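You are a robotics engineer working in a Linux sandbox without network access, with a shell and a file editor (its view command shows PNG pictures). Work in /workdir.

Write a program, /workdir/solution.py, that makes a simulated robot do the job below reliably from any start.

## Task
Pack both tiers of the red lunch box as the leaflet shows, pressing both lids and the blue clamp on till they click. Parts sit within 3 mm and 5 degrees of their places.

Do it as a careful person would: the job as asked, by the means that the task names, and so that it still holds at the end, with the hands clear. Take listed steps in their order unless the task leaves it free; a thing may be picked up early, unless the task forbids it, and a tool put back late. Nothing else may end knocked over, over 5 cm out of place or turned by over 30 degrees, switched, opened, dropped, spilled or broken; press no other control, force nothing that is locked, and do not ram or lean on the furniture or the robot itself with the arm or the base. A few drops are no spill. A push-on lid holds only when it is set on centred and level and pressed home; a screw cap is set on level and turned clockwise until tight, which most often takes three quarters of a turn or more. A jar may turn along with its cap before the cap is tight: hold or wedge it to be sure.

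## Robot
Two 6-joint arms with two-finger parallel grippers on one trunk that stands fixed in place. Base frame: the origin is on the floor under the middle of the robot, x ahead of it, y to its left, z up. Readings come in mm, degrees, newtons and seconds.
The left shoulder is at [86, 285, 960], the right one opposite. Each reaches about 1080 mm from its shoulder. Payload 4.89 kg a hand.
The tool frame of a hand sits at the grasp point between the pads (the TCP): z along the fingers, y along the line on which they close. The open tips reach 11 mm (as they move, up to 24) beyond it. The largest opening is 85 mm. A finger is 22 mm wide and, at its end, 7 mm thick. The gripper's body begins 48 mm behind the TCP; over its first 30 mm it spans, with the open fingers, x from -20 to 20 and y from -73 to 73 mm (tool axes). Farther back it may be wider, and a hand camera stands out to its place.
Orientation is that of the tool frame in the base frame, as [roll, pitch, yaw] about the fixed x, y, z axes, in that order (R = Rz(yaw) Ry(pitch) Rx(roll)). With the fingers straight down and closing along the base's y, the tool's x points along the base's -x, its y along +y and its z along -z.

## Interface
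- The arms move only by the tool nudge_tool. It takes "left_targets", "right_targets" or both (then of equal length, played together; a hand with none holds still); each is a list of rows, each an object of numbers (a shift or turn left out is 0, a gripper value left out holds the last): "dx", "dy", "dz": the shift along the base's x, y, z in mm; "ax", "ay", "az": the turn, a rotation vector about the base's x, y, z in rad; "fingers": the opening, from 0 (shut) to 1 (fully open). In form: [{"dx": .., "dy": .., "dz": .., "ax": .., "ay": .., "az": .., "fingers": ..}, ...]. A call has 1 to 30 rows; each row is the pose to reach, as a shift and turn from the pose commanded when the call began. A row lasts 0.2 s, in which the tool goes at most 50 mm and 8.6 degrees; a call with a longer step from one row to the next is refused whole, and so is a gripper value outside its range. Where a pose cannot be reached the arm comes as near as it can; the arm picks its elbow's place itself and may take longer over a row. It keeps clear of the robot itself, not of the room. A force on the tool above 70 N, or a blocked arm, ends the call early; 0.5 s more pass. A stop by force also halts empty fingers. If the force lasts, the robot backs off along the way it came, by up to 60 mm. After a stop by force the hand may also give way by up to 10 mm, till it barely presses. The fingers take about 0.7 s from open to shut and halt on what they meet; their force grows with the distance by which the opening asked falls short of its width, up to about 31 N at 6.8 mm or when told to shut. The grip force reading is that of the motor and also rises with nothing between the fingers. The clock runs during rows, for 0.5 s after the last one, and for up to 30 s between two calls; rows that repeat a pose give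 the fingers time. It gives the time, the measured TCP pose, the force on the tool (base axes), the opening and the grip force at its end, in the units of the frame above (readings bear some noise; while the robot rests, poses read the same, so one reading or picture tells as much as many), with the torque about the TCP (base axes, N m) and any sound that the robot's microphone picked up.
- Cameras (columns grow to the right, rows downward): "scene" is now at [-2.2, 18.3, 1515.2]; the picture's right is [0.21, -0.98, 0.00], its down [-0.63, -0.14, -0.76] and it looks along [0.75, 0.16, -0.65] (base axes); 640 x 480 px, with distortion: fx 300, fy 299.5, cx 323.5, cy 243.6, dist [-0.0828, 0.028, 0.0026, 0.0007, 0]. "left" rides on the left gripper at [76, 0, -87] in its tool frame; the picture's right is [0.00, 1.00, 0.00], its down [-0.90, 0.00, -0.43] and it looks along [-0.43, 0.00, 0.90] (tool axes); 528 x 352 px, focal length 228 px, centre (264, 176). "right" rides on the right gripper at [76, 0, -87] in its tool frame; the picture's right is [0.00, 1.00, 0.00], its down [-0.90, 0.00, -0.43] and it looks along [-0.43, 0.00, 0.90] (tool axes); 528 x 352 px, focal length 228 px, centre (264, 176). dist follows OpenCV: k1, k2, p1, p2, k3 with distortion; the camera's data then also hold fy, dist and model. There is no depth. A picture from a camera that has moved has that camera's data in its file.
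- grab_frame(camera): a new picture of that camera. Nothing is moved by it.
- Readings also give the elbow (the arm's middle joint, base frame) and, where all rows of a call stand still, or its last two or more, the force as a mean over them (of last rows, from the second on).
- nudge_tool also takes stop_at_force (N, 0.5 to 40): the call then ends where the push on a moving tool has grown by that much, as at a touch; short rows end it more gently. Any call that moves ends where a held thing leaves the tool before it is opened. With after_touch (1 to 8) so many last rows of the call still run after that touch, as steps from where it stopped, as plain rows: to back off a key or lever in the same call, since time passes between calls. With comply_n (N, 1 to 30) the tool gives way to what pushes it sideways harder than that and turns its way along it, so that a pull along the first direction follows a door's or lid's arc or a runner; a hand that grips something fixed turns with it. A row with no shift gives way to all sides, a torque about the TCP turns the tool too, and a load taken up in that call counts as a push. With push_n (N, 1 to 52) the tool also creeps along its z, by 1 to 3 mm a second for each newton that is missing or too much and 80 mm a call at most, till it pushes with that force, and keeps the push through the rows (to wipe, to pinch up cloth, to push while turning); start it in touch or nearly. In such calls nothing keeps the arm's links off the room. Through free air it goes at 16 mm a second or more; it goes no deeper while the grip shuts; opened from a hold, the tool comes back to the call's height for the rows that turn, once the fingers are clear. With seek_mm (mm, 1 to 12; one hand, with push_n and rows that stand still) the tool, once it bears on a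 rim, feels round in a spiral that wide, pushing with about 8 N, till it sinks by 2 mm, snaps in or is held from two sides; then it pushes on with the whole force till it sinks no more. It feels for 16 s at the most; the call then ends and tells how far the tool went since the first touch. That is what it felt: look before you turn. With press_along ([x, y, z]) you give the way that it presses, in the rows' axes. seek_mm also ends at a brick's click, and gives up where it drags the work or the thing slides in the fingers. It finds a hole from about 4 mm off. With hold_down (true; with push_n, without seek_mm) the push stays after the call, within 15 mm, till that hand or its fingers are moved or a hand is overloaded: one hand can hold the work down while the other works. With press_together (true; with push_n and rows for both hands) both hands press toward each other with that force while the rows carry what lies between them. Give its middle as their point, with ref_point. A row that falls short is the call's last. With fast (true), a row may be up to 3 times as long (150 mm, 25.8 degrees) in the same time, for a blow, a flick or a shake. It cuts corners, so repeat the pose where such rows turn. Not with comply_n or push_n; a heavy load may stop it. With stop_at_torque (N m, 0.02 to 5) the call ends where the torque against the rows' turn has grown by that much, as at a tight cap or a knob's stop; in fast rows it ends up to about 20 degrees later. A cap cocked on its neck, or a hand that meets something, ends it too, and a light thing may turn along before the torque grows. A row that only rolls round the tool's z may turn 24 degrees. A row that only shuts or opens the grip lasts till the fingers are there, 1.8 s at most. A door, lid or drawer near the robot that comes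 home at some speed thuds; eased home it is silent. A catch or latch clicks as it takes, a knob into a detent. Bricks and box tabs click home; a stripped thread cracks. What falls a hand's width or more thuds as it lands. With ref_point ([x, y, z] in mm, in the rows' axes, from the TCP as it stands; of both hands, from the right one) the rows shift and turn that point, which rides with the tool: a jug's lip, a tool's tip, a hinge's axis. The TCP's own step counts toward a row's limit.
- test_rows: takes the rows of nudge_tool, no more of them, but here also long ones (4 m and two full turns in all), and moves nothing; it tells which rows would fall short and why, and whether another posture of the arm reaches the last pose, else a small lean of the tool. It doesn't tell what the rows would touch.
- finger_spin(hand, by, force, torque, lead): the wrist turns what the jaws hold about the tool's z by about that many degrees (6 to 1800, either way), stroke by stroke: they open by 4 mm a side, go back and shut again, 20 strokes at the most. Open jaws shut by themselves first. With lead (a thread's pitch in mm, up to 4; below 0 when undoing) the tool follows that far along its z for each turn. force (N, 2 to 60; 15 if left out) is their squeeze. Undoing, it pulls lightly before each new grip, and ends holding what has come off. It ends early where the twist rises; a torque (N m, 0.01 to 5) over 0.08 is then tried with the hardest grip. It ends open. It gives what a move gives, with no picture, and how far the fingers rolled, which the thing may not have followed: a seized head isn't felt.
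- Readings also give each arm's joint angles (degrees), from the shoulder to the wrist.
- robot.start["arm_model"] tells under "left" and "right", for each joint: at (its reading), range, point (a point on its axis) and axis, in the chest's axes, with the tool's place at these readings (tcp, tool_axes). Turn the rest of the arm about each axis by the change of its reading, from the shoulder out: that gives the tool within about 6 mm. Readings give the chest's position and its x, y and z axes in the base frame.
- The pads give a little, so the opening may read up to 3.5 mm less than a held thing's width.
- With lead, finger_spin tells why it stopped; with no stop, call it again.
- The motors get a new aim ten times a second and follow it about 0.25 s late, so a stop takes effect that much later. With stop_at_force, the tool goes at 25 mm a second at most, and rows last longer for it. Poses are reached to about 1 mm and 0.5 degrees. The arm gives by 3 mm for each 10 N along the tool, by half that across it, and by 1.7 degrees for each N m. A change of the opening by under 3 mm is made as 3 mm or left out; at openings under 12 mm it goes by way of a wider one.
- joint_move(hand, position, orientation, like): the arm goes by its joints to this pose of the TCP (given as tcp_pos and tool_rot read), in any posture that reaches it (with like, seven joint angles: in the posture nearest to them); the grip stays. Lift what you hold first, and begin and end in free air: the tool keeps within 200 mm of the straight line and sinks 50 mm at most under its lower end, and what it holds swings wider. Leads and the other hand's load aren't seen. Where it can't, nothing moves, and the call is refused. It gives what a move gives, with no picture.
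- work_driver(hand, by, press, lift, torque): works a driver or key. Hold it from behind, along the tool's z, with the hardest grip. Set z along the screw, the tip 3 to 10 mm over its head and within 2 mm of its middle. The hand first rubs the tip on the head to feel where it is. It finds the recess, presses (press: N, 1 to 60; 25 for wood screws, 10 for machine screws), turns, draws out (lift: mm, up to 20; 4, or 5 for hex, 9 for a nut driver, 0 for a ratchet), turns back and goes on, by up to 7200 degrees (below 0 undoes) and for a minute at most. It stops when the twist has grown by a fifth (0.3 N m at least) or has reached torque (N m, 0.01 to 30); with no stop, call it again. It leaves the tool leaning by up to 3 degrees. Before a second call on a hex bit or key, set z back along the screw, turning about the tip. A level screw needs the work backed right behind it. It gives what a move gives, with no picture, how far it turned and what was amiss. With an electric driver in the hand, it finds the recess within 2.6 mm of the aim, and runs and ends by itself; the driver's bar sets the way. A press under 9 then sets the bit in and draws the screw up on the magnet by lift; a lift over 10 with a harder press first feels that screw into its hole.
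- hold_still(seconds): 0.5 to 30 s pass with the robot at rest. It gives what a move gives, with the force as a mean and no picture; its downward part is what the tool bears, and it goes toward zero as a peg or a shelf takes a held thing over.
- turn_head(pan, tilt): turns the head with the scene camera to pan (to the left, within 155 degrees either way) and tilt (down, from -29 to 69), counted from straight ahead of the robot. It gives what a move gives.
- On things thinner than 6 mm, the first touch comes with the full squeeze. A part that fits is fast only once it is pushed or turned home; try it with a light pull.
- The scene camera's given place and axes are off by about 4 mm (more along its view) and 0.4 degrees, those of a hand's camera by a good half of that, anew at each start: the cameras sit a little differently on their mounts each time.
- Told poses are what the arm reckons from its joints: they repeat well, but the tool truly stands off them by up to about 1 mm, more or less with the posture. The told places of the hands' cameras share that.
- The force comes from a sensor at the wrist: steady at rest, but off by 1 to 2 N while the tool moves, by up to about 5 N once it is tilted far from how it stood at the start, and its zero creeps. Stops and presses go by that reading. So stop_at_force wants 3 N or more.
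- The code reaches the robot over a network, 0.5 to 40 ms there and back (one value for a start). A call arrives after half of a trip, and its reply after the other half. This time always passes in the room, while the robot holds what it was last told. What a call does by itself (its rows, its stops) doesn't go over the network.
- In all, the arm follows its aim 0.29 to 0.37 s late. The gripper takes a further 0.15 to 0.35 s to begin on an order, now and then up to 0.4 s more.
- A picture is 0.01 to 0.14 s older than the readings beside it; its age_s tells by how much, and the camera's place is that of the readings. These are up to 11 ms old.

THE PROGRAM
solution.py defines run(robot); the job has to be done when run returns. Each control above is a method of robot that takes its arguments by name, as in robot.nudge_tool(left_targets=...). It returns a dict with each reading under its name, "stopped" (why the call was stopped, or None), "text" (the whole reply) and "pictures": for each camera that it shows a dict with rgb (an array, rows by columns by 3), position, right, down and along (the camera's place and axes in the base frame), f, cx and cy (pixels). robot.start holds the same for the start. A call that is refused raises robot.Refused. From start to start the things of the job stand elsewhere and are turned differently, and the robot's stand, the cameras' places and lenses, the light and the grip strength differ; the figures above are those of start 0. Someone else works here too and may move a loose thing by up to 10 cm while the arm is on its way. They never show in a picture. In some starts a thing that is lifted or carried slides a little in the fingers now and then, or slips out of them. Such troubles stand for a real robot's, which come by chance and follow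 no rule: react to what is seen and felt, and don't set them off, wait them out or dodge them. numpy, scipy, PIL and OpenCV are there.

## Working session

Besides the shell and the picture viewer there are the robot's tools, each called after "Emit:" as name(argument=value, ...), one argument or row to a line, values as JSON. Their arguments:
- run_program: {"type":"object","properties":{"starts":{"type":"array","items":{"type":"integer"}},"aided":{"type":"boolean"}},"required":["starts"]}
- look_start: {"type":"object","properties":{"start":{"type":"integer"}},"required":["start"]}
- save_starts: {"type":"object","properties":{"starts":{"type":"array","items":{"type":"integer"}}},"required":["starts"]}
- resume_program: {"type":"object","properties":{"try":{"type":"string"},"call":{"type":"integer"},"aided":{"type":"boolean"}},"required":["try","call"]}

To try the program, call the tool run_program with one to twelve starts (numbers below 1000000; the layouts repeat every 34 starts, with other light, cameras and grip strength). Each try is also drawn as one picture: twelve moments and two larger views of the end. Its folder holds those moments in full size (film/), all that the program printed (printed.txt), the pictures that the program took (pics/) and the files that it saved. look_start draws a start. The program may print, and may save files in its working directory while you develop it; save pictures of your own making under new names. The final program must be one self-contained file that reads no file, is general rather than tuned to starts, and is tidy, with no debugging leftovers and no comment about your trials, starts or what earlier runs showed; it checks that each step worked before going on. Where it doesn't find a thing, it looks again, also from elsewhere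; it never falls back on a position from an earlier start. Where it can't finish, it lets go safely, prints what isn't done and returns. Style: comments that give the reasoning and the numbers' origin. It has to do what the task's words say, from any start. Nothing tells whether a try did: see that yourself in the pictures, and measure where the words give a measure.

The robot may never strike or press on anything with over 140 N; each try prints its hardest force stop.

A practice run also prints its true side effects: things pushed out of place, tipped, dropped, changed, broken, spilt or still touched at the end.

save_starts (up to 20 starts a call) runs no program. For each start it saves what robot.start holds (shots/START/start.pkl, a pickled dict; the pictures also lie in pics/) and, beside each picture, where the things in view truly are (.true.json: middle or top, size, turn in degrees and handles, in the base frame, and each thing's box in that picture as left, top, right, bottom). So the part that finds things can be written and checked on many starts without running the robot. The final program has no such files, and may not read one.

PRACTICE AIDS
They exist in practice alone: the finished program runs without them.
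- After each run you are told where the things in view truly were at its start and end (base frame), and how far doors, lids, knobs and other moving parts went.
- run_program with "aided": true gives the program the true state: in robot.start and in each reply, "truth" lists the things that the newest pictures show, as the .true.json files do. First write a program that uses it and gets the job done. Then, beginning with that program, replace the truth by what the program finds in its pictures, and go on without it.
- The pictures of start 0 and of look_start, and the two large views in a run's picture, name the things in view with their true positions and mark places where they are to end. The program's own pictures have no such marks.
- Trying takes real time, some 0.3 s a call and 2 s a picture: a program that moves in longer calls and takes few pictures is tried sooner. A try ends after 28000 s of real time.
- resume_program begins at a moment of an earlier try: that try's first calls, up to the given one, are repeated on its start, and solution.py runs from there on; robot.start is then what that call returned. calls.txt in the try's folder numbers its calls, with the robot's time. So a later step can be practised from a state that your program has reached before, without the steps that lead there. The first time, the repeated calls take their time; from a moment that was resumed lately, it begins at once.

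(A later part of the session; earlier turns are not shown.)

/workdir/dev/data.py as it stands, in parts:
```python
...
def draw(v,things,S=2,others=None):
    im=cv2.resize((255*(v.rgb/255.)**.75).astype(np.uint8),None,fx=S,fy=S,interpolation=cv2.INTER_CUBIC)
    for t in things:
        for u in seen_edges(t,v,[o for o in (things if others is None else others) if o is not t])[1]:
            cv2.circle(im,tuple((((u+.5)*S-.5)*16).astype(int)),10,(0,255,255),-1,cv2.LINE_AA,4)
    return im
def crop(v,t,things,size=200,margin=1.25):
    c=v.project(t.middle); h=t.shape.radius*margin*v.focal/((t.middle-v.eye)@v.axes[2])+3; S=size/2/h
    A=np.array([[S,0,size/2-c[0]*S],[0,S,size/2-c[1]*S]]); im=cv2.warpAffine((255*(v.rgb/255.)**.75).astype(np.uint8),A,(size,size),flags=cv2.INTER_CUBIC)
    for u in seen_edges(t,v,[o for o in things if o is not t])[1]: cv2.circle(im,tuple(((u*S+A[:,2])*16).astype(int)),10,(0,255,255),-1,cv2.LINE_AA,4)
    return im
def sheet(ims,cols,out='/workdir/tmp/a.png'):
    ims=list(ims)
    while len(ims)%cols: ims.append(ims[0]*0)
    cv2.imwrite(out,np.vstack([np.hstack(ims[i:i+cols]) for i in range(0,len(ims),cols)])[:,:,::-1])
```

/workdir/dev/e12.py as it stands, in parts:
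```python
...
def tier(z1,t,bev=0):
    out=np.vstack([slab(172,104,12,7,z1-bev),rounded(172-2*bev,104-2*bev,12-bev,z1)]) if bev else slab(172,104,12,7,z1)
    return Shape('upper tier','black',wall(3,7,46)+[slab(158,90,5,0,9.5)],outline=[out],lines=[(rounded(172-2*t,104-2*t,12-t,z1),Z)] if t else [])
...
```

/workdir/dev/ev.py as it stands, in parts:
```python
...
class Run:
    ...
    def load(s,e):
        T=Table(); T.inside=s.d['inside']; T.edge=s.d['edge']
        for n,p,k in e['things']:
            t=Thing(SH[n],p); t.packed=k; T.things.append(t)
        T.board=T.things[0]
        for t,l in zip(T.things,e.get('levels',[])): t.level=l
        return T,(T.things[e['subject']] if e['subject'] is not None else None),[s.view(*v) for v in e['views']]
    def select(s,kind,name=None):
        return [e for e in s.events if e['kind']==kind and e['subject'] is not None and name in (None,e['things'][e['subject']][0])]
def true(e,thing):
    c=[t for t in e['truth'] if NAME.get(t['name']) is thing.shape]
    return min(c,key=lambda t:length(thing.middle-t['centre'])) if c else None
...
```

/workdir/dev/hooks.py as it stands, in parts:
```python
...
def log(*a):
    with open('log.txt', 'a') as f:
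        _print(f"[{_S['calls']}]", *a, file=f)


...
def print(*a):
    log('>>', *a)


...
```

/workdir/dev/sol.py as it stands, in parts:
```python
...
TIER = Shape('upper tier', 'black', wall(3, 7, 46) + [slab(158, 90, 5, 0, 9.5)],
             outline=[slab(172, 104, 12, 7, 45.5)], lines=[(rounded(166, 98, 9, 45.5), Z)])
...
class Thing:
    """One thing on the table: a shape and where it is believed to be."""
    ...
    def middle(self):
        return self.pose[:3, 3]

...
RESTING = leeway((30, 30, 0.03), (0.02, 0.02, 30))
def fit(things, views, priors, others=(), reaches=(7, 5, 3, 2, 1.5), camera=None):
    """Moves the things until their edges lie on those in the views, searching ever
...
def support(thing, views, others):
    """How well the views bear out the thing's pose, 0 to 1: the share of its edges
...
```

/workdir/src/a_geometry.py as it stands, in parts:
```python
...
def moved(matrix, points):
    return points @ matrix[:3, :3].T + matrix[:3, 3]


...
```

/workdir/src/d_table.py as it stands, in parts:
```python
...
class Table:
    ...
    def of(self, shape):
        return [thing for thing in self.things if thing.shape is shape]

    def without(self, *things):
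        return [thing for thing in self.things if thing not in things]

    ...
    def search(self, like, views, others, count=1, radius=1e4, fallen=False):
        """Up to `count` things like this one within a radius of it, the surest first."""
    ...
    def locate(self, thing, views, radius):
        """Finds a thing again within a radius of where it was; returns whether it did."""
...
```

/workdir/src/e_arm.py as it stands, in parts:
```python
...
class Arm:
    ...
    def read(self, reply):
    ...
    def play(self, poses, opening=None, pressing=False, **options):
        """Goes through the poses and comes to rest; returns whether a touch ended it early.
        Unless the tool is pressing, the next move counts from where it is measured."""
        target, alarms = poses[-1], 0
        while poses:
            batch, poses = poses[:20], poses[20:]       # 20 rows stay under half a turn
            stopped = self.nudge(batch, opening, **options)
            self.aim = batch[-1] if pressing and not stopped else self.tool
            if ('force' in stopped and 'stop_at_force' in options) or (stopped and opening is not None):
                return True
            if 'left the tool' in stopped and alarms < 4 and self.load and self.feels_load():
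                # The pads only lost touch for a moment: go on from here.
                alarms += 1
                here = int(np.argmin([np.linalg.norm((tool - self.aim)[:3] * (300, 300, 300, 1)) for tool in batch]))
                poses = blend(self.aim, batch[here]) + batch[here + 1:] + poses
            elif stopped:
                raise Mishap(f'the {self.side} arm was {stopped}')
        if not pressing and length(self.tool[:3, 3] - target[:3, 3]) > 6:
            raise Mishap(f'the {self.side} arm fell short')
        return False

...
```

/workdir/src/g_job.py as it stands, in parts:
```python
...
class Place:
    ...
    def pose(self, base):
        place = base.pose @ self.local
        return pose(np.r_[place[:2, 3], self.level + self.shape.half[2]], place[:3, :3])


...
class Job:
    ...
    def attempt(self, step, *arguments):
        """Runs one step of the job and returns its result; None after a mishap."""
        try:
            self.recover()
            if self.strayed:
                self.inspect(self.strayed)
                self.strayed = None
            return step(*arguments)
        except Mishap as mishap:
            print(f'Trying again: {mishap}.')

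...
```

Emit:
run_program(
  starts=[39,36,41,43],
  aided=true,
)

```text
start 39: the program ran to its end; ended at 2947 s after 1442 calls; force stops 0; side effects: none; picture: runs/024_start39/film.png
truly, at the start (base frame, mm): lunch box middle [839.0, 143.0, 753.0], turned 179.0 degrees; box divider middle [620.0, 205.0, 747.0], turned -174.0 degrees; side dish tier middle [783.0, 353.0, 753.0], turned 129.0 degrees; rice roll middle [683.0, 197.0, 745.0], turned -114.0 degrees; rice roll middle [962.0, -221.0, 746.0], turned 24.0 degrees; rice roll middle [720.0, -200.0, 757.0], turned -92.0 degrees; sesame toast finger middle [633.0, 49.0, 745.0], turned -26.0 degrees; sesame toast finger middle [725.0, -322.0, 740.0], turned -67.0 degrees; salad cup middle [882.0, 29.0, 751.0], turned 170.0 degrees; stew cup middle [806.0, -333.0, 743.0], turned 1.0 degrees; omelette slice middle [818.0, -82.0, 754.0], turned 20.0 degrees; omelette slice middle [656.0, -281.0, 754.0], turned 144.0 degrees; small sausage middle [618.0, -203.0, 751.0], turned -147.0 degrees; small sausage middle [842.0, -264.0, 751.0], turned 0.0 degrees; cherry tomato middle [582.0, -288.0, 741.0], turned 37.0 degrees; cherry tomato middle [628.0, -74.0, 753.0], turned 16.0 degrees
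truly, at the end (base frame, mm): lunch box middle [840.0, 143.0, 753.0], turned 179.0 degrees; side dish tier middle [840.0, 143.0, 808.0], turned 179.0 degrees; salad cup middle [900.0, 143.0, 807.0], turned 81.0 degrees; stew cup middle [782.0, 144.0, 807.0], turned 76.0 degrees; omelette slice middle [840.0, 108.0, 805.0], turned -1.0 degrees; omelette slice middle [840.0, 128.0, 805.0], turned -1.0 degrees; small sausage middle [841.0, 178.0, 802.0], turned -1.0 degrees; small sausage middle [841.0, 154.0, 802.0], turned -2.0 degrees; cherry tomato middle [582.0, -288.0, 741.0], turned 37.0 degrees; cherry tomato middle [796.0, 260.0, 741.0], turned -68.0 degrees; broccoli floret middle [894.0, 107.0, 805.0], turned -154.0 degrees; broccoli floret middle [784.0, 108.0, 805.0], turned 31.0 degrees; sealing lid middle [840.0, 143.0, 781.0], turned 179.0 degrees; lunch box lid middle [999.0, 553.0, 741.0], turned -78.0 degrees; lid clamp middle [943.0, 318.0, 787.0], turned -20.0 degrees
[1439]   let go at bottom 0.6 F [-0.2  0.5 -0.6] opening 22.7>39.8

start 36: the program ran to its end; ended at 2331 s after 1153 calls; force stops 0; side effects: none; picture: runs/024_start36/film.png
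truly, at the start (base frame, mm): lunch box middle [774.0, 193.0, 753.0], turned -95.0 degrees; box divider middle [678.0, 362.0, 747.0], turned 21.0 degrees; side dish tier middle [803.0, 396.0, 753.0], turned 106.0 degrees; rice roll middle [921.0, 187.0, 745.0], turned -88.0 degrees; rice roll middle [799.0, 28.0, 757.0], turned 56.0 degrees; rice roll middle [702.0, -288.0, 745.0], turned -31.0 degrees; sesame toast finger middle [778.0, -300.0, 740.0], turned 108.0 degrees; sesame toast finger middle [630.0, -125.0, 752.0], turned 51.0 degrees; salad cup middle [656.0, 166.0, 743.0], turned -108.0 degrees; stew cup middle [929.0, -152.0, 751.0], turned 129.0 degrees; omelette slice middle [597.0, 97.0, 742.0], turned -9.0 degrees; omelette slice middle [964.0, 268.0, 742.0], turned 86.0 degrees; small sausage middle [905.0, 25.0, 751.0], turned -68.0 degrees; small sausage middle [596.0, -253.0, 739.0], turned 89.0 degrees; cherry tomato middle [595.0, -182.0, 741.0], turned -66.0 degrees; cherry tomato middle [871.0, -225.0, 753.0], turned 82.0 degrees
truly, at the end (base frame, mm): lunch box middle [772.0, 192.0, 753.0], turned -95.0 degrees; side dish tier middle [771.0, 191.0, 808.0], turned -95.0 degrees; sealing lid middle [772.0, 192.0, 781.0], turned -95.0 degrees; lunch box lid middle [771.0, 191.0, 836.0], turned -96.0 degrees; lid clamp middle [772.0, 192.0, 803.0], turned 85.0 degrees
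[1152] >> The lunch box is packed and closed.

start 41: the program ran to its end; ended at 293 s after 133 calls; force stops 0; side effects: none; picture: runs/024_start41/film.png
truly, at the start (base frame, mm): lunch box middle [759.0, 107.0, 753.0], turned 105.0 degrees; box divider middle [943.0, 169.0, 747.0], turned 153.0 degrees; side dish tier middle [810.0, 296.0, 753.0], turned -3.0 degrees; rice roll middle [679.0, -109.0, 757.0], turned 95.0 degrees; rice roll middle [595.0, -309.0, 745.0], turned -179.0 degrees; rice roll middle [751.0, -90.0, 757.0], turned -109.0 degrees; sesame toast finger middle [782.0, -214.0, 752.0], turned -55.0 degrees; sesame toast finger middle [762.0, -387.0, 740.0], turned -49.0 degrees; salad cup middle [915.0, -200.0, 755.0], turned 3.0 degrees; stew cup middle [660.0, -343.0, 755.0], turned -16.0 degrees; omelette slice middle [854.0, -242.0, 754.0], turned 109.0 degrees; omelette slice middle [800.0, -6.0, 740.0], turned 12.0 degrees; small sausage middle [831.0, -310.0, 751.0], turned -164.0 degrees; small sausage middle [935.0, -289.0, 746.0], turned -155.0 degrees; cherry tomato middle [593.0, -47.0, 741.0], turned 35.0 degrees; cherry tomato middle [877.0, -382.0, 742.0], turned 109.0 degrees
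truly, at the end (base frame, mm): lunch box middle [759.0, 107.0, 753.0], turned 105.0 degrees; box divider middle [846.0, 167.0, 737.0], turned -80.0 degrees; side dish tier middle [810.0, 296.0, 753.0], turned -3.0 degrees; rice roll middle [679.0, -109.0, 757.0], turned 95.0 degrees; rice roll middle [595.0, -309.0, 745.0], turned -179.0 degrees; rice roll middle [751.0, -90.0, 757.0], turned -109.0 degrees; sesame toast finger middle [782.0, -214.0, 752.0], turned -55.0 degrees; sesame toast finger middle [762.0, -387.0, 740.0], turned -49.0 degrees; salad cup middle [915.0, -200.0, 755.0], turned 3.0 degrees; stew cup middle [660.0, -343.0, 755.0], turned -16.0 degrees; omelette slice middle [854.0, -242.0, 754.0], turned 109.0 degrees; omelette slice middle [800.0, -6.0, 740.0], turned 12.0 degrees; small sausage middle [831.0, -310.0, 751.0], turned -164.0 degrees; small sausage middle [935.0, -289.0, 746.0], turned -155.0 degrees; cherry tomato middle [593.0, -47.0, 741.0], turned 35.0 degrees; cherry tomato middle [877.0, -382.0, 742.0], turned 109.0 degrees
[132] >> Stopping: the divider does not get into its place. Not done: divider, rice roll, rice roll, rice roll, toast finger, toast finger, white lid, upper tier, salad cup, stew cup, omelette slice,

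start 43: the program ran to its end; ended at 1872 s after 989 calls; force stops 0; side effects: none; picture: runs/024_start43/film.png
truly, at the start (base frame, mm): lunch box middle [786.0, 86.0, 753.0], turned -152.0 degrees; box divider middle [618.0, 160.0, 747.0], turned 31.0 degrees; side dish tier middle [777.0, 267.0, 753.0], turned 6.0 degrees; rice roll middle [830.0, -226.0, 757.0], turned 161.0 degrees; rice roll middle [618.0, -62.0, 757.0], turned 113.0 degrees; rice roll middle [966.0, -59.0, 745.0], turned 75.0 degrees; sesame toast finger middle [685.0, -329.0, 752.0], turned 13.0 degrees; sesame toast finger middle [715.0, -139.0, 752.0], turned -149.0 degrees; salad cup middle [930.0, 187.0, 743.0], turned -165.0 degrees; stew cup middle [787.0, -139.0, 755.0], turned -79.0 degrees; omelette slice middle [607.0, 41.0, 742.0], turned -4.0 degrees; omelette slice middle [624.0, -304.0, 754.0], turned -37.0 degrees; small sausage middle [907.0, -336.0, 751.0], turned -104.0 degrees; small sausage middle [966.0, -135.0, 739.0], turned -56.0 degrees; cherry tomato middle [734.0, -395.0, 741.0], turned -43.0 degrees; cherry tomato middle [642.0, -376.0, 741.0], turned 39.0 degrees
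truly, at the end (base frame, mm): lunch box middle [789.0, 87.0, 753.0], turned -151.0 degrees; side dish tier middle [789.0, 87.0, 808.0], turned 29.0 degrees; salad cup middle [738.0, 59.0, 807.0], turned 130.0 degrees; stew cup middle [839.0, 114.0, 807.0], turned -4.0 degrees; omelette slice middle [771.0, 116.0, 805.0], turned -152.0 degrees; omelette slice middle [733.0, 197.0, 742.0], turned -180.0 degrees; small sausage middle [907.0, -336.0, 751.0], turned -104.0 degrees; small sausage middle [966.0, -135.0, 739.0], turned -56.0 degrees; cherry tomato middle [734.0, -395.0, 741.0], turned -43.0 degrees; cherry tomato middle [642.0, -376.0, 741.0], turned 39.0 degrees; broccoli floret middle [588.0, -153.0, 742.0], turned 165.0 degrees; broccoli floret middle [655.0, -150.0, 754.0], turned 133.0 degrees; sealing lid middle [789.0, 87.0, 781.0], turned -151.0 degrees; lunch box lid middle [935.0, 484.0, 741.0], turned 9.0 degrees; lid clamp middle [934.0, 290.0, 787.0], turned -28.0 degrees
[986]   let go at bottom 0.7 F [ 0.3 -1.1  0.9] opening 37.6>56.3
```

```bash
cd /workdir/dev; cat > lg.py <<'EOF'
"""compact log: lg.py RUN [from to]"""
import sys,glob,re
for d in sorted(glob.glob(f'/workdir/runs/{sys.argv[1]}*')):
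    L=open(d+'/log.txt').read().splitlines(); print('==',d.split('/')[-1]); 
    lo,hi=(int(sys.argv[2]),int(sys.argv[3])) if len(sys.argv)>3 else (0,1e9)
    if len(sys.argv)>3:
        for l in L:
            m=re.match(r'\[(\d+)\]',l)
            if not m or lo<=int(m[1])<=hi: print(re.sub(' +',' ',l)[:175])
        continue
    line=''; last=None; n=0
    def flush():
        global line,last,n
        if line:
            print(line[:330])
        line=''
    for l in L:
        l=re.sub(' +',' ',l)
        m=re.match(r'\[(\d+)\] ?(.*)',l)
        if not m: flush(); print(l[:160]); continue
        c,t=m[1],m[2]
        if t.startswith('MOVE'):
            flush(); k=re.match(r'MOVE (.*) (left|right) -> (.*) c([\d.]+) g\S+ w(\d+) lean (\S+) tilt (\S+)',t)
            line=f"{c} {k[1][:5]} {k[2][0]}{'>' if k[3]=='place' else '~'} c{float(k[4]):.0f} w{k[5]}"+(f" L{k[6]}" if k[6]!='0>0' else '')+(f" T{k[7]}" if k[7]!='0>0' else '')
        elif t.startswith('feel'): line+='.'
        elif t.startswith('press'): line+=' P'+('+' if 'True' in t else '-')
        elif t.startswith('stop'): line+=' '+t
        elif t.startswith('close') and ('False' in t or t.count('/')>2): line+=' '+t[:70]
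        elif t.startswith('check'):
            k=re.match(r'check (.*) (ok|OFF) (\[.*?\]) turn (\S+) ?(.*)',t); 
            tr=re.search(r'TRUE \[ ?(\S+) (\S+) .*tilt (\d+)',k[5])
            line+=f" {k[2]}"+(f" {k[1][:4]}{k[3]}t{k[4]}" if k[2]=='OFF' else '')+(f" ({tr[1]},{tr[2]},t{tr[3]})" if tr else '')
        elif t.startswith('>>'): line+=' >>'+t[3:].replace('Trying again: ','').replace('; the commanded pose is now the measured one','')[:75]
        elif t.startswith('! None'): line+=' !left' if 'left the tool' in t else ' !'+t[7:60]
        elif t.startswith('!') and 'snap' not in t: line+=' '+t[:20]
        elif t.startswith('END'): flush(); print(t)
    flush()
EOF
python lg.py 024_start36; python lg.py 024_start39 | cut -c1-230
```

```text
== 024_start36
 stop 10.0 above; F [ 0.1 -0.3 -1.5] T [-49.7 -6.1 -19.9] stop 9.9 above; F [-0.3 0.1 -1.1] T [ 30. -0.1 -20. ]
60 divid l> c0 w3 P+ ok (0.1,0.3,t0)
92 rice  l> c2 w52 ok (1.7,0.5,t0)
125 rice  l> c1 w52 !left ok (-0.3,-0.6,t0)
162 rice  l> c4 w52 L10>10 !left ok (1.7,-0.4,t0)
196 toast l> c2 w52 ok (1.5,-0.2,t0)
231 toast r> c4 w52 OFF toas[0.1 4.5 0. ]t0.1 (0.7,0.,t0)
257 toast l> c8 w52 stop 11.8 above; F [ 0.1 -0.2 -1.8] T [-154.6 -47. 10.4] >>the fingers met something beside the toast finger. OFF toas[0.2 7.7 0. ]t0.1 (0.6,1.,t0)
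272 toast l> c14 w52 L10>10 stop 11.4 above; F [ 0.1 -1. -3.1] T [-232.6 0.2 -10.5] >>the fingers met something beside the toast finger. OFF toas[-0. 10.2 0. ]t0.6 (0.7,0.,t0) >>the toast finger cannot be gripped. OFF toas[0.1 4.3 0. ]t0.2 (0.7,0.,t0)
294 toast l> c7 w52 stop 9.3 above; F [-0.4 -0.8 -1.9] T [-158.7 22.7 10.4] >>the fingers met something beside the toast finger. ok (0.7,0.,t0)
312 white l> c0 w6 P+
347 upper l> c0 w3 P+ ok
383 salad l> c0 w45 ok (-0.,-0.1,t0)
412 stew  r> c6 w45 L6>30 T30>0 ok (1.,0.2,t0)
439 omele l> c3 w40 ok (-0.1,-0.3,t0)
466 omele l> c8 w40 stop 18.8 above; F [-0.4 -0.6 0.6] T [-65. 56.3 -4.1] >>the omelette slice met something on its way down.
496 omele l> c7 w40 stop 19.2 above; F [-0.2 -0.4 0.5] T [-47.2 54. 16. ] >>the omelette slice met something on its way down.
528 omele l> c6 w40 stop 18.1 above; F [-0.5 -0.2 0.4] T [ -5.5 40.7 -20.3] >>the omelette slice met something on its way down.
561 omele l> c6 w40 stop 18.4 above; F [-1. -0.2 0.5] T [ -7.5 131.2 -10.9] >>the omelette slice met something on its way down.
594 omele l> c6 w40 stop 18.7 above; F [-1.3 -0.3 0.9] T [-15.3 181.9 8.6] >>the omelette slice met something on its way down.
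627 omele l> c6 w40 !left stop 18.9 above; F [-0.8 -0.3 0.9] T [-20.9 92.6 -19.9] >>the omelette slice met something on its way down.
661 omele l> c6 w40 !left stop 16.2 above; F [-1.1 0. 0.5] T [ 16.6 179.2 -0.3] >>the omelette slice met something on its way down.
695 omele l> c6 w40 stop 17.0 above; F [-1.3 0.1 0.5] T [ 23.2 148.6 -19.5] >>the omelette slice met something on its way down.
728 omele l> c6 w40 stop 17.9 above; F [-0.7 0.1 0.5] T [27.9 87.9 1.6] >>the omelette slice met something on its way down.
761 omele l> c6 w40 ! thud  stop 17.4 above; F [-0.7 -0. 0.7] T [-4.6 70.6 0.3] >>the omelette slice met something on its way down. >>The omelette slice is not where it was; looking for it.
800 omele l> c8 w40 L10>10 stop 16.2 above; F [-0.1 0.1 0.7] T [19.7 -1.9 2.6] >>the omelette slice met something on its way down. stop 3.8 above; F [-0.6 -0.5 0.6] T [-40.4 69.6 -4.9]
830 omele l> c7 w40 L10>10 !left ok (0.,-1.4,t0)
858 sausa l> c9 w44 L10>10 ok (0.1,-1.2,t0)
885 sausa l> c6 w44 ok (0.1,0.1,t0)
916 brocc l> c7 w24 ok
952 brocc r> c10 w24 L10>10 ok
983 tomat l> c9 w24 ok (0.1,0.1,t0)
1015 tomat r> c7 w24 close w23.8 True 22.4/0.9 22.8/0.2 22.4/1.3 stop 23.6 above; F [ 0. 0.1 -1.1] T [ -0.9 -10. 10. ] >>the tomato met something on its way down.
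1051 tomat l> c7 w24 ok (-0.7,-1.4,t0)
1080 red l l> c2 w26 L10>10. P+
1124 clamp l> c6 w8 L20>20 P+ >>The lunch box is packed and closed.
END 2330.9 pics 222 real 755 cpu 116
== 024_start39
 stop 9.9 above; F [ 0. -0.7 -0.8] T [-79.9 0.2 -30.1] stop 9.6 above; F [ 0. 0.4 -0.5] T [ 39.6 11.3 -10.1]
61 divid l> c0 w3. P+ ok (-0.,0.5,t0)
109 rice  l> c2 w52 ok (-1.,-1.2,t0)
145 rice  l> c2 w52 !left ok (0.8,0.5,t0)
186 rice  r~ c16 w52 L10>10 T90>90
211 rice  l~ c11 w52 L50>40 T90>0
238 rice  l> c1 w52 ok (-1.4,0.1,t0)
275 toast l> c9 w52 L10>10 ok (1.3,0.8,t0)
308 toast r> c11 w52 stop 14.4 above; F [ 0.6 -0. -0.5] T [ -40.2 -100.1 -29.6] >>the toast finger met something on its way down.
340 toast l> c3 w52 ok (1.4,0.2,t0)
373 white l> c0 w6 P+
408 upper l> c0 w3 P+ ok
443 salad l> c2 w45 L13>20 T33>0 ok (-1.8,-0.,t0)
471 stew  r> c1 w45 L10>10 ok (0.8,1.,t0)
502 omele l> c2 w40 ok (-0.6,-0.4,t0)
532 omele l> c8 w40 L10>10 ok (-0.2,1.6,t0)
563 sausa r~ c0 w44
586 sausa l> c7 w44 ok (0.2,-0.2,t0)
616 sausa l> c3 w44 ok (-0.4,0.2,t0)
648 brocc l> c8 w24 stop 20.3 above; F [0.2 0.2 0.3] T [ -0.8 -40. -19.9] >>the broccoli met something on its way down.
680 brocc l> c8 w24 stop 20.3 above; F [ 0. -0. 0.7] T [ 20.3 19.6 -10. ] >>the broccoli met something on its way down.
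715 brocc l> c8 w24 stop 20.8 above; F [-0.6 0.9 -0.3] T [81.4 88.7 0.5] >>the broccoli met something on its way down.
750 brocc l> c8 w24 ok
784 brocc r> c9 w24 stop 20.8 above; F [ 0.3 -0.9 -0.6] T [-149.8 1.8 -31. ] >>the broccoli met something on its way down.
818 brocc l> c7 w24 stop 20.3 above; F [ 0.1 -1.1 0.8] T [-200.9 -46.2 -30.3] >>the broccoli met something on its way down.
852 brocc l> c7 w24 stop 21.5 above; F [0.3 0.5 0.6] T [109.9 -11.7 -29.7] >>the broccoli met something on its way down.
887 brocc l> c7 w24 stop 21.6 above; F [0.1 1.1 0.4] T [190.6 47.2 -30.5] >>the broccoli met something on its way down.
922 brocc l> c7 w24 stop 21.1 above; F [-0.1 0.3 0. ] T [ 81.2 68.7 -29.9] >>the broccoli met something on its way down.
957 brocc l> c7 w24 ok
990 tomat l> c7 w24 stop 23.1 above; F [-0.3 -1.1 0.6] T [-159.9 2.5 -10.8] >>the tomato met something on its way down.
1021 tomat l> c7 w24 stop 23.3 above; F [-0.8 -0.8 0.5] T [-169.2 52.3 -10.9] >>the tomato met something on its way down.
1054 tomat l> c7 w24 stop 21.8 above; F [-0.7 -0.1 0.6] T [-68.9 61.2 -20.1] >>the tomato met something on its way down.
1087 tomat l> c7 w24 close w23.8 True 22.4/1.7 22.7/0.1 22.4/1.5 stop 21.7 above; F [-0.2 0.1 0.3] T [ 9.6 -20.3 -19.9] >>the tomato met something on its way down.
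1126 tomat l> c7 w24 close w23.8 True 22.4/1.6 22.7/0.6 22.4/1.4 stop 22.2 above; F [-1.2 -0.7 0.2] T [-148.3 102.4 -20.3] >>the tomato met something on its way down.
1165 tomat l> c7 w24 close w23.8 True 22.1/1.7 22.4/0.1 22.1/1.6 stop 22.2 above; F [-0.3 -0.5 0.5] T [-100. 1.2 -19.8] >>the tomato met something on its way down.
1204 tomat l> c7 w24 stop 21.9 above; F [-1. -0.7 -0.8] T [-118.3 82.4 -20.5] >>the tomato met something on its way down.
1237 tomat l> c7 w24 close w23.8 True 22.4/0.5 22.4/0.3 22.4/0.8 stop 21.9 above; F [-1.2 -0.6 -0.8] T [-118.5 141.2 -20. ] >>the tomato met something on its way down.
1276 tomat l> c7 w24 stop 22.3 above; F [-1.5 -0.3 -0.6] T [-87.6 151.4 -40. ] >>the tomato met something on its way down.
1309 tomat l> c7 w24 stop 22.5 above; F [-2. -0.7 0.3] T [-116.1 251.8 -40.2] >>the tomato met something on its way down.
1342 tomat l> c7 w24 stop 21.9 above; F [-1.5 -0.5 0.1] T [-107. 171.8 -11.3] >>the tomato met something on its way down.
1375 tomat l> c7 w24 close w23.8 True 22.4/1.9 22.7/0.4 22.4/1.3 stop 23.0 above; F [-1.1 -0.3 0.4] T [-107.6 122.2 -40. ] >>the tomato met something on its way down.
1414 tomat l> c7 w24 stop 21.1 above; F [-0.8 -0.4 0.1] T [-118.9 72.1 -29.6] >>the tomato met something on its way down. >>Stopping: the tomato does not get into its place. Not done: tomato, tomato,
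END 2947.3 pics 243 real 975 cpu 187
```

```bash
cd /workdir/dev; python lg.py 024_start43 | cut -c1-200 | head -26; python lg.py 024_start41 56 95
```

```text
== 024_start43
 stop 9.7 above; F [ 0.6 0.8 -1. ] T [139.7 -90.5 -20. ] stop 9.2 above; F [-0.4 0. -0.7] T [-2.7 44.7 9.9]
61 divid l> c0 w3.... P+ ok (0.4,0.7,t0)
144 rice  l> c2 w52 !left ok (-0.8,-0.1,t0)
179 rice  r~ c7 w32 L20>20
203 rice  l> c1 w52 OFF rice[-4.1 0.7 0. ]t0.8 (-4.2,0.6,t9)
230 rice  l> c2 w52 !left ok (-2.4,-0.4,t0)
269 rice  r> c1 w52 ok (-0.4,0.7,t0)
302 toast l> c2 w52 ok (-0.5,0.,t0)
337 toast r> c3 w52 ok (1.2,0.2,t0)
371 white l> c0 w6 P+
405 upper l> c0 w3 P+ ok
441 salad l> c1 w45 ok (0.,0.2,t0)
471 stew  l> c1 w45 L10>10 OFF stew[-2.8 -0.9 0. ]t0.0 (-1.4,-0.6,t0)
495 stew  l> c0 w45 OFF stew[-1.6 -2. 0. ]t0.0 (-0.9,0.2,t0)
517 stew  l> c0 w45 ok (-1.4,-0.6,t0)
543 omele l> c2 w40 ok (-0.8,-1.8,t0)
574 omele r> c8 w40 stop 17.9 above; F [-0.4 1.1 -0.1] T [209.9 12. -9.2] >>the omelette slice met something on its way down.
606 omele l> c8 w40 stop 17.9 above; F [-1.1 0. -1.4] T [ 59.1 203.7 -2.3] >>the omelette slice met something on its way down.
638 omele l> c8 w40 stop 19.1 above; F [-1.1 0.2 -0.4] T [ 36. 202.8 -31.1] >>the omelette slice met something on its way down.
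669 omele l> c8 w40 stop 18.9 above; F [-0.4 -0.9 -1.6] T [41.3 91. -1.9] >>the omelette slice met something on its way down.
700 omele l> c8 w40 stop 19.2 above; F [-0.5 -0.1 -0.4] T [18.8 90.2 -0.2] >>the omelette slice met something on its way down.
731 omele l> c8 w40 stop 18.9 above; F [-0.4 0. -1.4] T [ 5.3 94.2 -19.8] >>the omelette slice met something on its way down.
762 omele l> c8 w40 !left stop 20.0 above; F [-0.6 -0.3 -1.1] T [10.1 85.5 9.5] >>the omelette slice met something on its way down. stop 21.1 above; F [-0.3 0.3 -1.3] T [ 69.7 59.7 -13.2]
794 omele l> c8 w40 stop 18.3 above; F [-0.5 -0. -1.2] T [ 44.4 104.8 -11.7] >>the omelette slice met something on its way down.
825 omele l> c8 w40 stop 18.0 above; F [-0.6 0.3 -1. ] T [ 21.3 126.3 -20. ] >>the omelette slice met something on its way down.
== 024_start41
[61] locate divider r15 True at [942.7 169.1 747.1] s0.71 moved 0.8 err [-0.3 0.1 0.1] yaw 0.3 tilt 0/0 
[61] MOVE divider left -> place c1.7 g0.0 w3 lean 10>10 tilt 0>0
[68] close w2.9 True 2.8/37.1 
[70] ! None stopped in row 19 (left hand): the held thing left the tool; the commanded pose is now the measured one
[70] >> Trying again: the left arm was stopped in row 19 (left hand): the held thing left the tool; the commanded pose is now the measured one.
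[70] let go at bottom 74.7 F [-0.8 -0.4 -1. ] opening 0.0>0.0
[77] locate divider r15 True at [846.4 167.5 736.9] s0.73 moved 74.2 err [ 0.4 0.5 -0.1] yaw -35.9 tilt 90/90 
[77] >> Trying again: the divider cannot be gripped.
[82] locate divider r15 True at [846.6 167.4 736.9] s0.70 moved 0.2 err [ 0.6 0.4 -0.1] yaw -35.8 tilt 90/90 
[82] >> Trying again: the divider cannot be gripped.
[87] locate divider r15 True at [846.5 167.7 736.9] s0.68 moved 0.3 err [ 0.5 0.7 -0.1] yaw -35.7 tilt 90/90 
[87] >> Trying again: the divider cannot be gripped.
[92] locate divider r15 True at [846.4 167.7 736.9] s0.70 moved 0.1 err [ 0.4 0.7 -0.1] yaw -35.8 tilt 90/90 
[92] >> Trying again: the divider cannot be gripped.
```

```bash
cd /workdir/dev; cat > e15.py <<'EOF'
from ev import *
ims=[]
for nm,name,ks in (('024_start39','tomato',(0,3)),('024_start39','broccoli',(0,3)),('024_start36','omelette slice',(2,)),('024_start43','omelette slice',(3,))):
    r=Run(nm); E=r.select('load',name)
    for k in ks:
        e=E[k]; T,t,vs=r.load(e); tier=T.of(TIER)[0]; v=vs[0]
        loc=inverse(tier.pose)
        print(nm,name,e['call'],'tool',moved(loc,v.tool[:3,3]),'y axis',loc[:3,:3]@v.tool[:3,1],'thing',moved(loc,t.middle))
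        tr=[x for x in e['truth'] if x['name']=='side dish tier']
        for o in T.things:
            if o.packed and o.middle[2]>800 and o is not tier or o is t:
                x=true(e,o); print('    ',o.shape.name,moved(loc,o.middle),x and moved(loc,np.array(x['centre'],float)),x and x.get('size'))
        ims.append(draw(v,[o for o in T.things if o.middle[2]>800],2)[130:580,200:860])
sheet(ims,2)
EOF
python e15.py
```

```text
024_start39 tomato 1003 tool [-55.08 -32.58  62.56] y axis [ 1.   -0.   -0.01] thing [-55.23 -36.56  45.82]
     salad cup [-59.02  -0.22  -0.36] [-58.98   0.54  -1.31] [46.0, 46.0, 27.0]
     stew cup [58.    0.04 -0.27] [58.02  1.31 -1.3 ] [46.0, 46.0, 27.0]
     omelette slice [-0.82 35.7  -2.52] [-0.51 36.43 -3.32] [40.0, 20.0, 24.0]
     omelette slice [-0.46 14.53 -2.39] [-0.2  15.43 -3.31] [40.0, 20.0, 24.0]
     tomato [-55.23 -36.56  45.82] [-55.44 -35.39  45.7 ] [24.0, 24.0, 22.0]
     sausage [ -0.23 -10.92  -5.33] [ -0.8  -10.58  -6.3 ] [44.0, 19.0, 18.0]
     sausage [ -0.38 -34.58  -5.16] [ -0.45 -33.58  -6.29] [44.0, 19.0, 18.0]
     broccoli [55.53 36.3  -1.85] None None
     broccoli [-54.58  35.68  -1.93] None None
024_start39 tomato 1108 tool [-55.81 -31.8   63.25] y axis [ 1. -0. -0.] thing [-55.85 -35.84  46.52]
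     salad cup [-59.02  -0.22  -0.36] [-59.21  -0.08  -1.32] [46.0, 46.0, 27.0]
     stew cup [58.    0.04 -0.27] [57.8   0.74 -1.32] [46.0, 46.0, 27.0]
     omelette slice [-0.82 35.7  -2.52] [-0.76 35.83 -3.34] [40.0, 20.0, 24.0]
     omelette slice [-0.46 14.53 -2.39] [-0.43 14.83 -3.33] [40.0, 20.0, 24.0]
     tomato [-55.85 -35.84  46.52] [-55.68 -34.01  46.69] [24.0, 24.0, 22.0]
     sausage [ -0.23 -10.92  -5.33] [ -1.03 -11.18  -6.32] [44.0, 19.0, 18.0]
     sausage [ -0.38 -34.58  -5.16] [ -0.67 -34.18  -6.3 ] [44.0, 19.0, 18.0]
     broccoli [55.53 36.3  -1.85] None None
     broccoli [-54.58  35.68  -1.93] None None
024_start39 broccoli 661 tool [-54.67  32.39  64.61] y axis [ 1. -0. -0.] thing [-54.72  36.45  47.24]
     salad cup [-60.11  -0.1   -0.35] [-60.09   1.18  -1.24] [46.0, 46.0, 27.0]
     stew cup [58.45  0.83 -0.05] [58.91  2.   -1.23] [46.0, 46.0, 27.0]
     omelette slice [-0.64 35.69 -2.56] [-0.62 36.1  -3.24] [40.0, 20.0, 24.0]
     omelette slice [-0.37 14.29 -2.34] [-0.3  15.1  -3.24] [40.0, 20.0, 24.0]
     sausage [ -0.33 -11.12  -5.26] [  0.1  -10.9   -6.23] [44.0, 19.0, 18.0]
     sausage [ -0.43 -34.4   -4.93] [ -0.55 -33.91  -6.22] [44.0, 19.0, 18.0]
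     broccoli [-54.72  36.45  47.24] None None
024_start39 broccoli 765 tool [-55.6   31.74  64.59] y axis [-1. -0. -0.] thing [-55.58  35.82  47.23]
     salad cup [-60.11  -0.1   -0.35] [-59.93   1.34  -1.25] [46.0, 46.0, 27.0]
     stew cup [58.45  0.83 -0.05] [59.07  2.2  -1.27] [46.0, 46.0, 27.0]
     omelette slice [-0.64 35.69 -2.56] [-0.47 36.27 -3.27] [40.0, 20.0, 24.0]
     omelette slice [-0.37 14.29 -2.34] [-0.14 15.27 -3.27] [40.0, 20.0, 24.0]
     sausage [ -0.33 -11.12  -5.26] [  0.27 -10.72  -6.26] [44.0, 19.0, 18.0]
     sausage [ -0.43 -34.4   -4.93] [ -0.37 -33.74  -6.25] [44.0, 19.0, 18.0]
     broccoli [-55.58  35.82  47.23] None None
024_start36 omelette slice 510 tool [ 0.68 17.33 61.93] y axis [-1.    0.    0.01] thing [ 0.59 12.31 46.99]
     salad cup [-57.96   0.31   0.08] [-58.15  -0.    -1.13] [46.0, 46.0, 27.0]
     stew cup [58.26  0.35  0.04] [59.28  0.11 -1.12] [46.0, 46.0, 27.0]
     omelette slice [ 0.59 12.31 46.99] [ 1.02 12.14 46.87] [40.0, 20.0, 24.0]
     omelette slice [ 0.05 34.51 -1.53] [ 0.04 35.14 -3.13] [40.0, 20.0, 24.0]
024_start43 omelette slice 652 tool [-0.31 17.13 61.61] y axis [ 1. -0. -0.] thing [-0.36 12.21 46.63]
     salad cup [-58.21   1.3    0.32] [-57.34   1.06  -1.06] [46.0, 46.0, 27.0]
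     stew cup [56.33 -0.43  0.01] [57.67  0.26 -1.05] [46.0, 46.0, 27.0]
     omelette slice [-1.13 34.21 -1.43] [ 0.02 34.46 -3.04] [40.0, 20.0, 24.0]
     omelette slice [-0.36 12.21 46.63] [ 0.43 12.49 46.95] [40.0, 20.0, 24.0]
```

View /workdir/tmp/a.png

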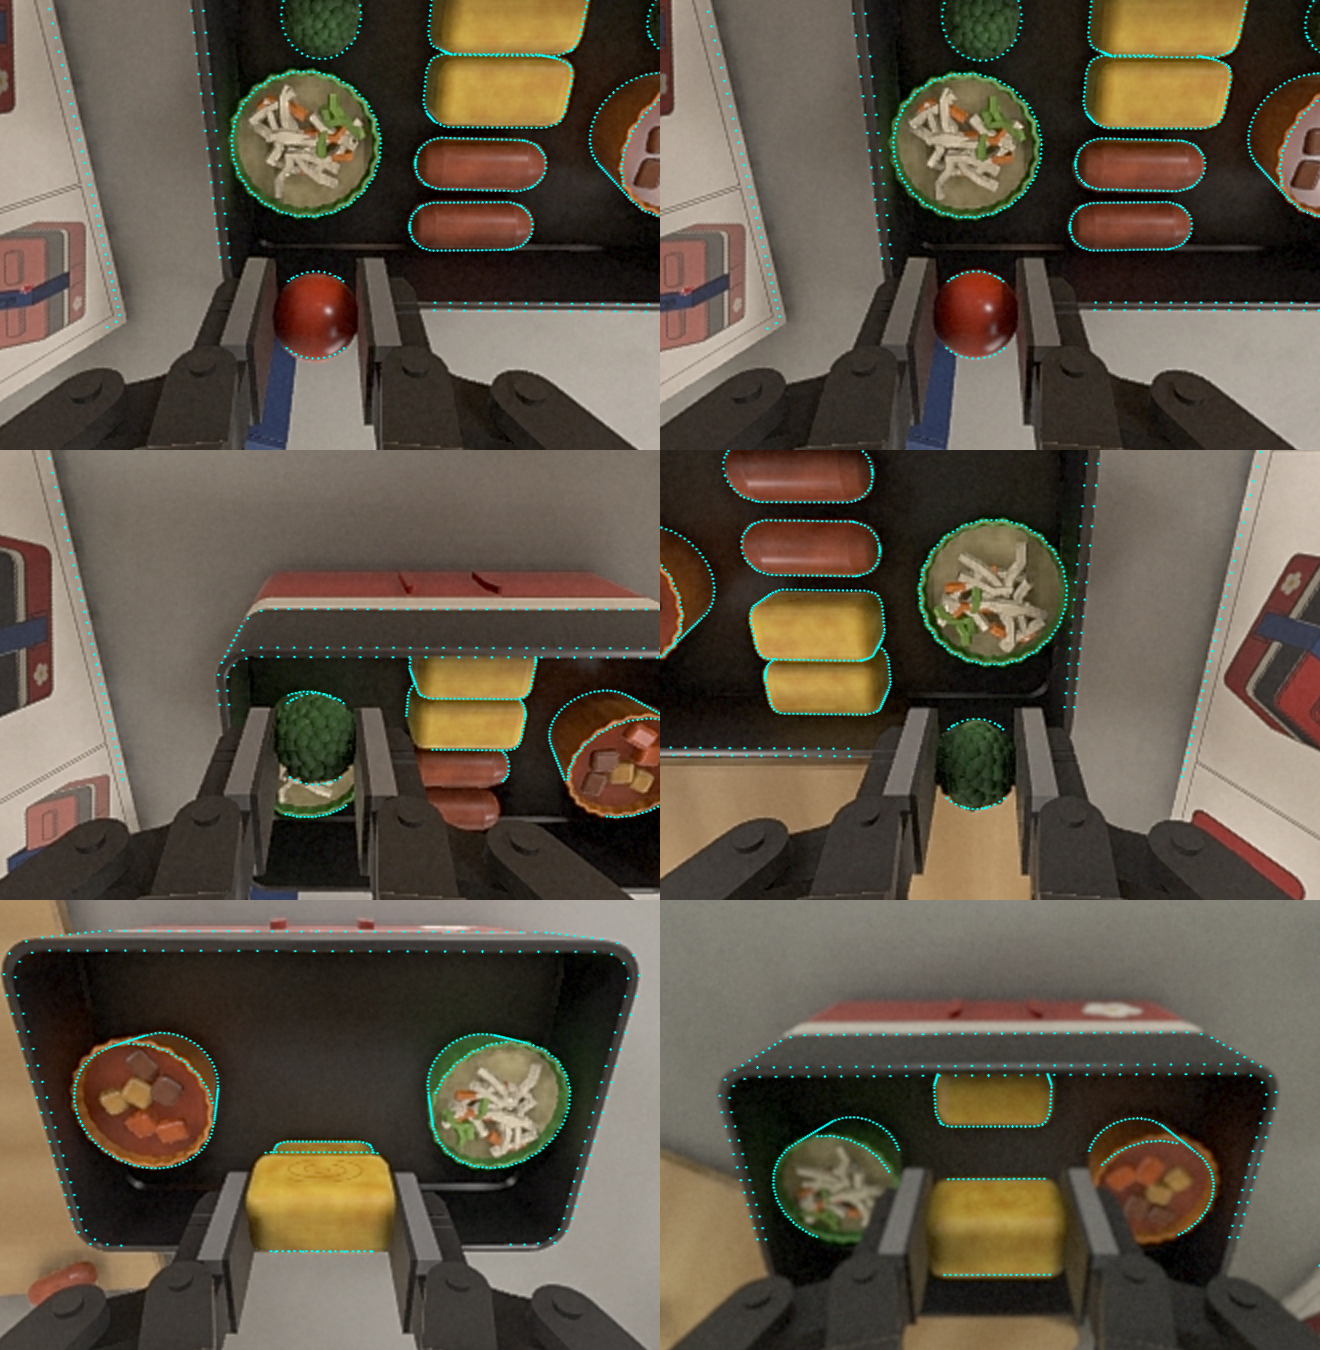

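```bash
cd /workdir/dev; cat > e15.py <<'EOF'
from ev import *
ims=[]
r=Run('024_start36')
for e in [e for e in r.select('locate','toast finger') if 250<e['call']<300][:3]:
    T,t,vs=r.load(e); x=true(e,t); T.locate(t,vs,15)
    u=Thing(t.shape,pose(x['centre'],t.pose[:3,:3])); o=T.without(t); fit([u],vs,[RESTING],o,(2,1.5))
    print(e['call'],t.middle-x['centre'],t.score,u.middle-x['centre'],support(u,vs,o),[round(support(u,[v],o),2) for v in vs],[round(support(t,[v],o),2) for v in vs])
    ims+=[crop(v,t,T.things,300,1.9) for v in vs]
sheet(ims,3)
EOF
python e15.py
```

```text
257 [ 4.61 -0.23 -0.3 ] 0.634932861065774 [0.59 0.24 0.  ] 0.7593964277815385 [np.float64(0.72), np.float64(0.79), np.float64(0.66)] [np.float64(0.59), np.float64(0.67), np.float64(0.47)]
272 [ 6.84 -0.34 -0.3 ] 0.6462424124097348 [-0.08  0.28  0.01] 0.7678799462137442 [np.float64(0.37), np.float64(0.74), np.float64(0.81)] [np.float64(0.33), np.float64(0.64), np.float64(0.58)]
287 [10.21 -0.66 -0.29] 0.5848637174000211 [0.37 0.17 0.01] 0.7438906347279154 [np.float64(0.39), np.float64(0.68), np.float64(0.8)] [np.float64(0.2), np.float64(0.58), np.float64(0.58)]
```

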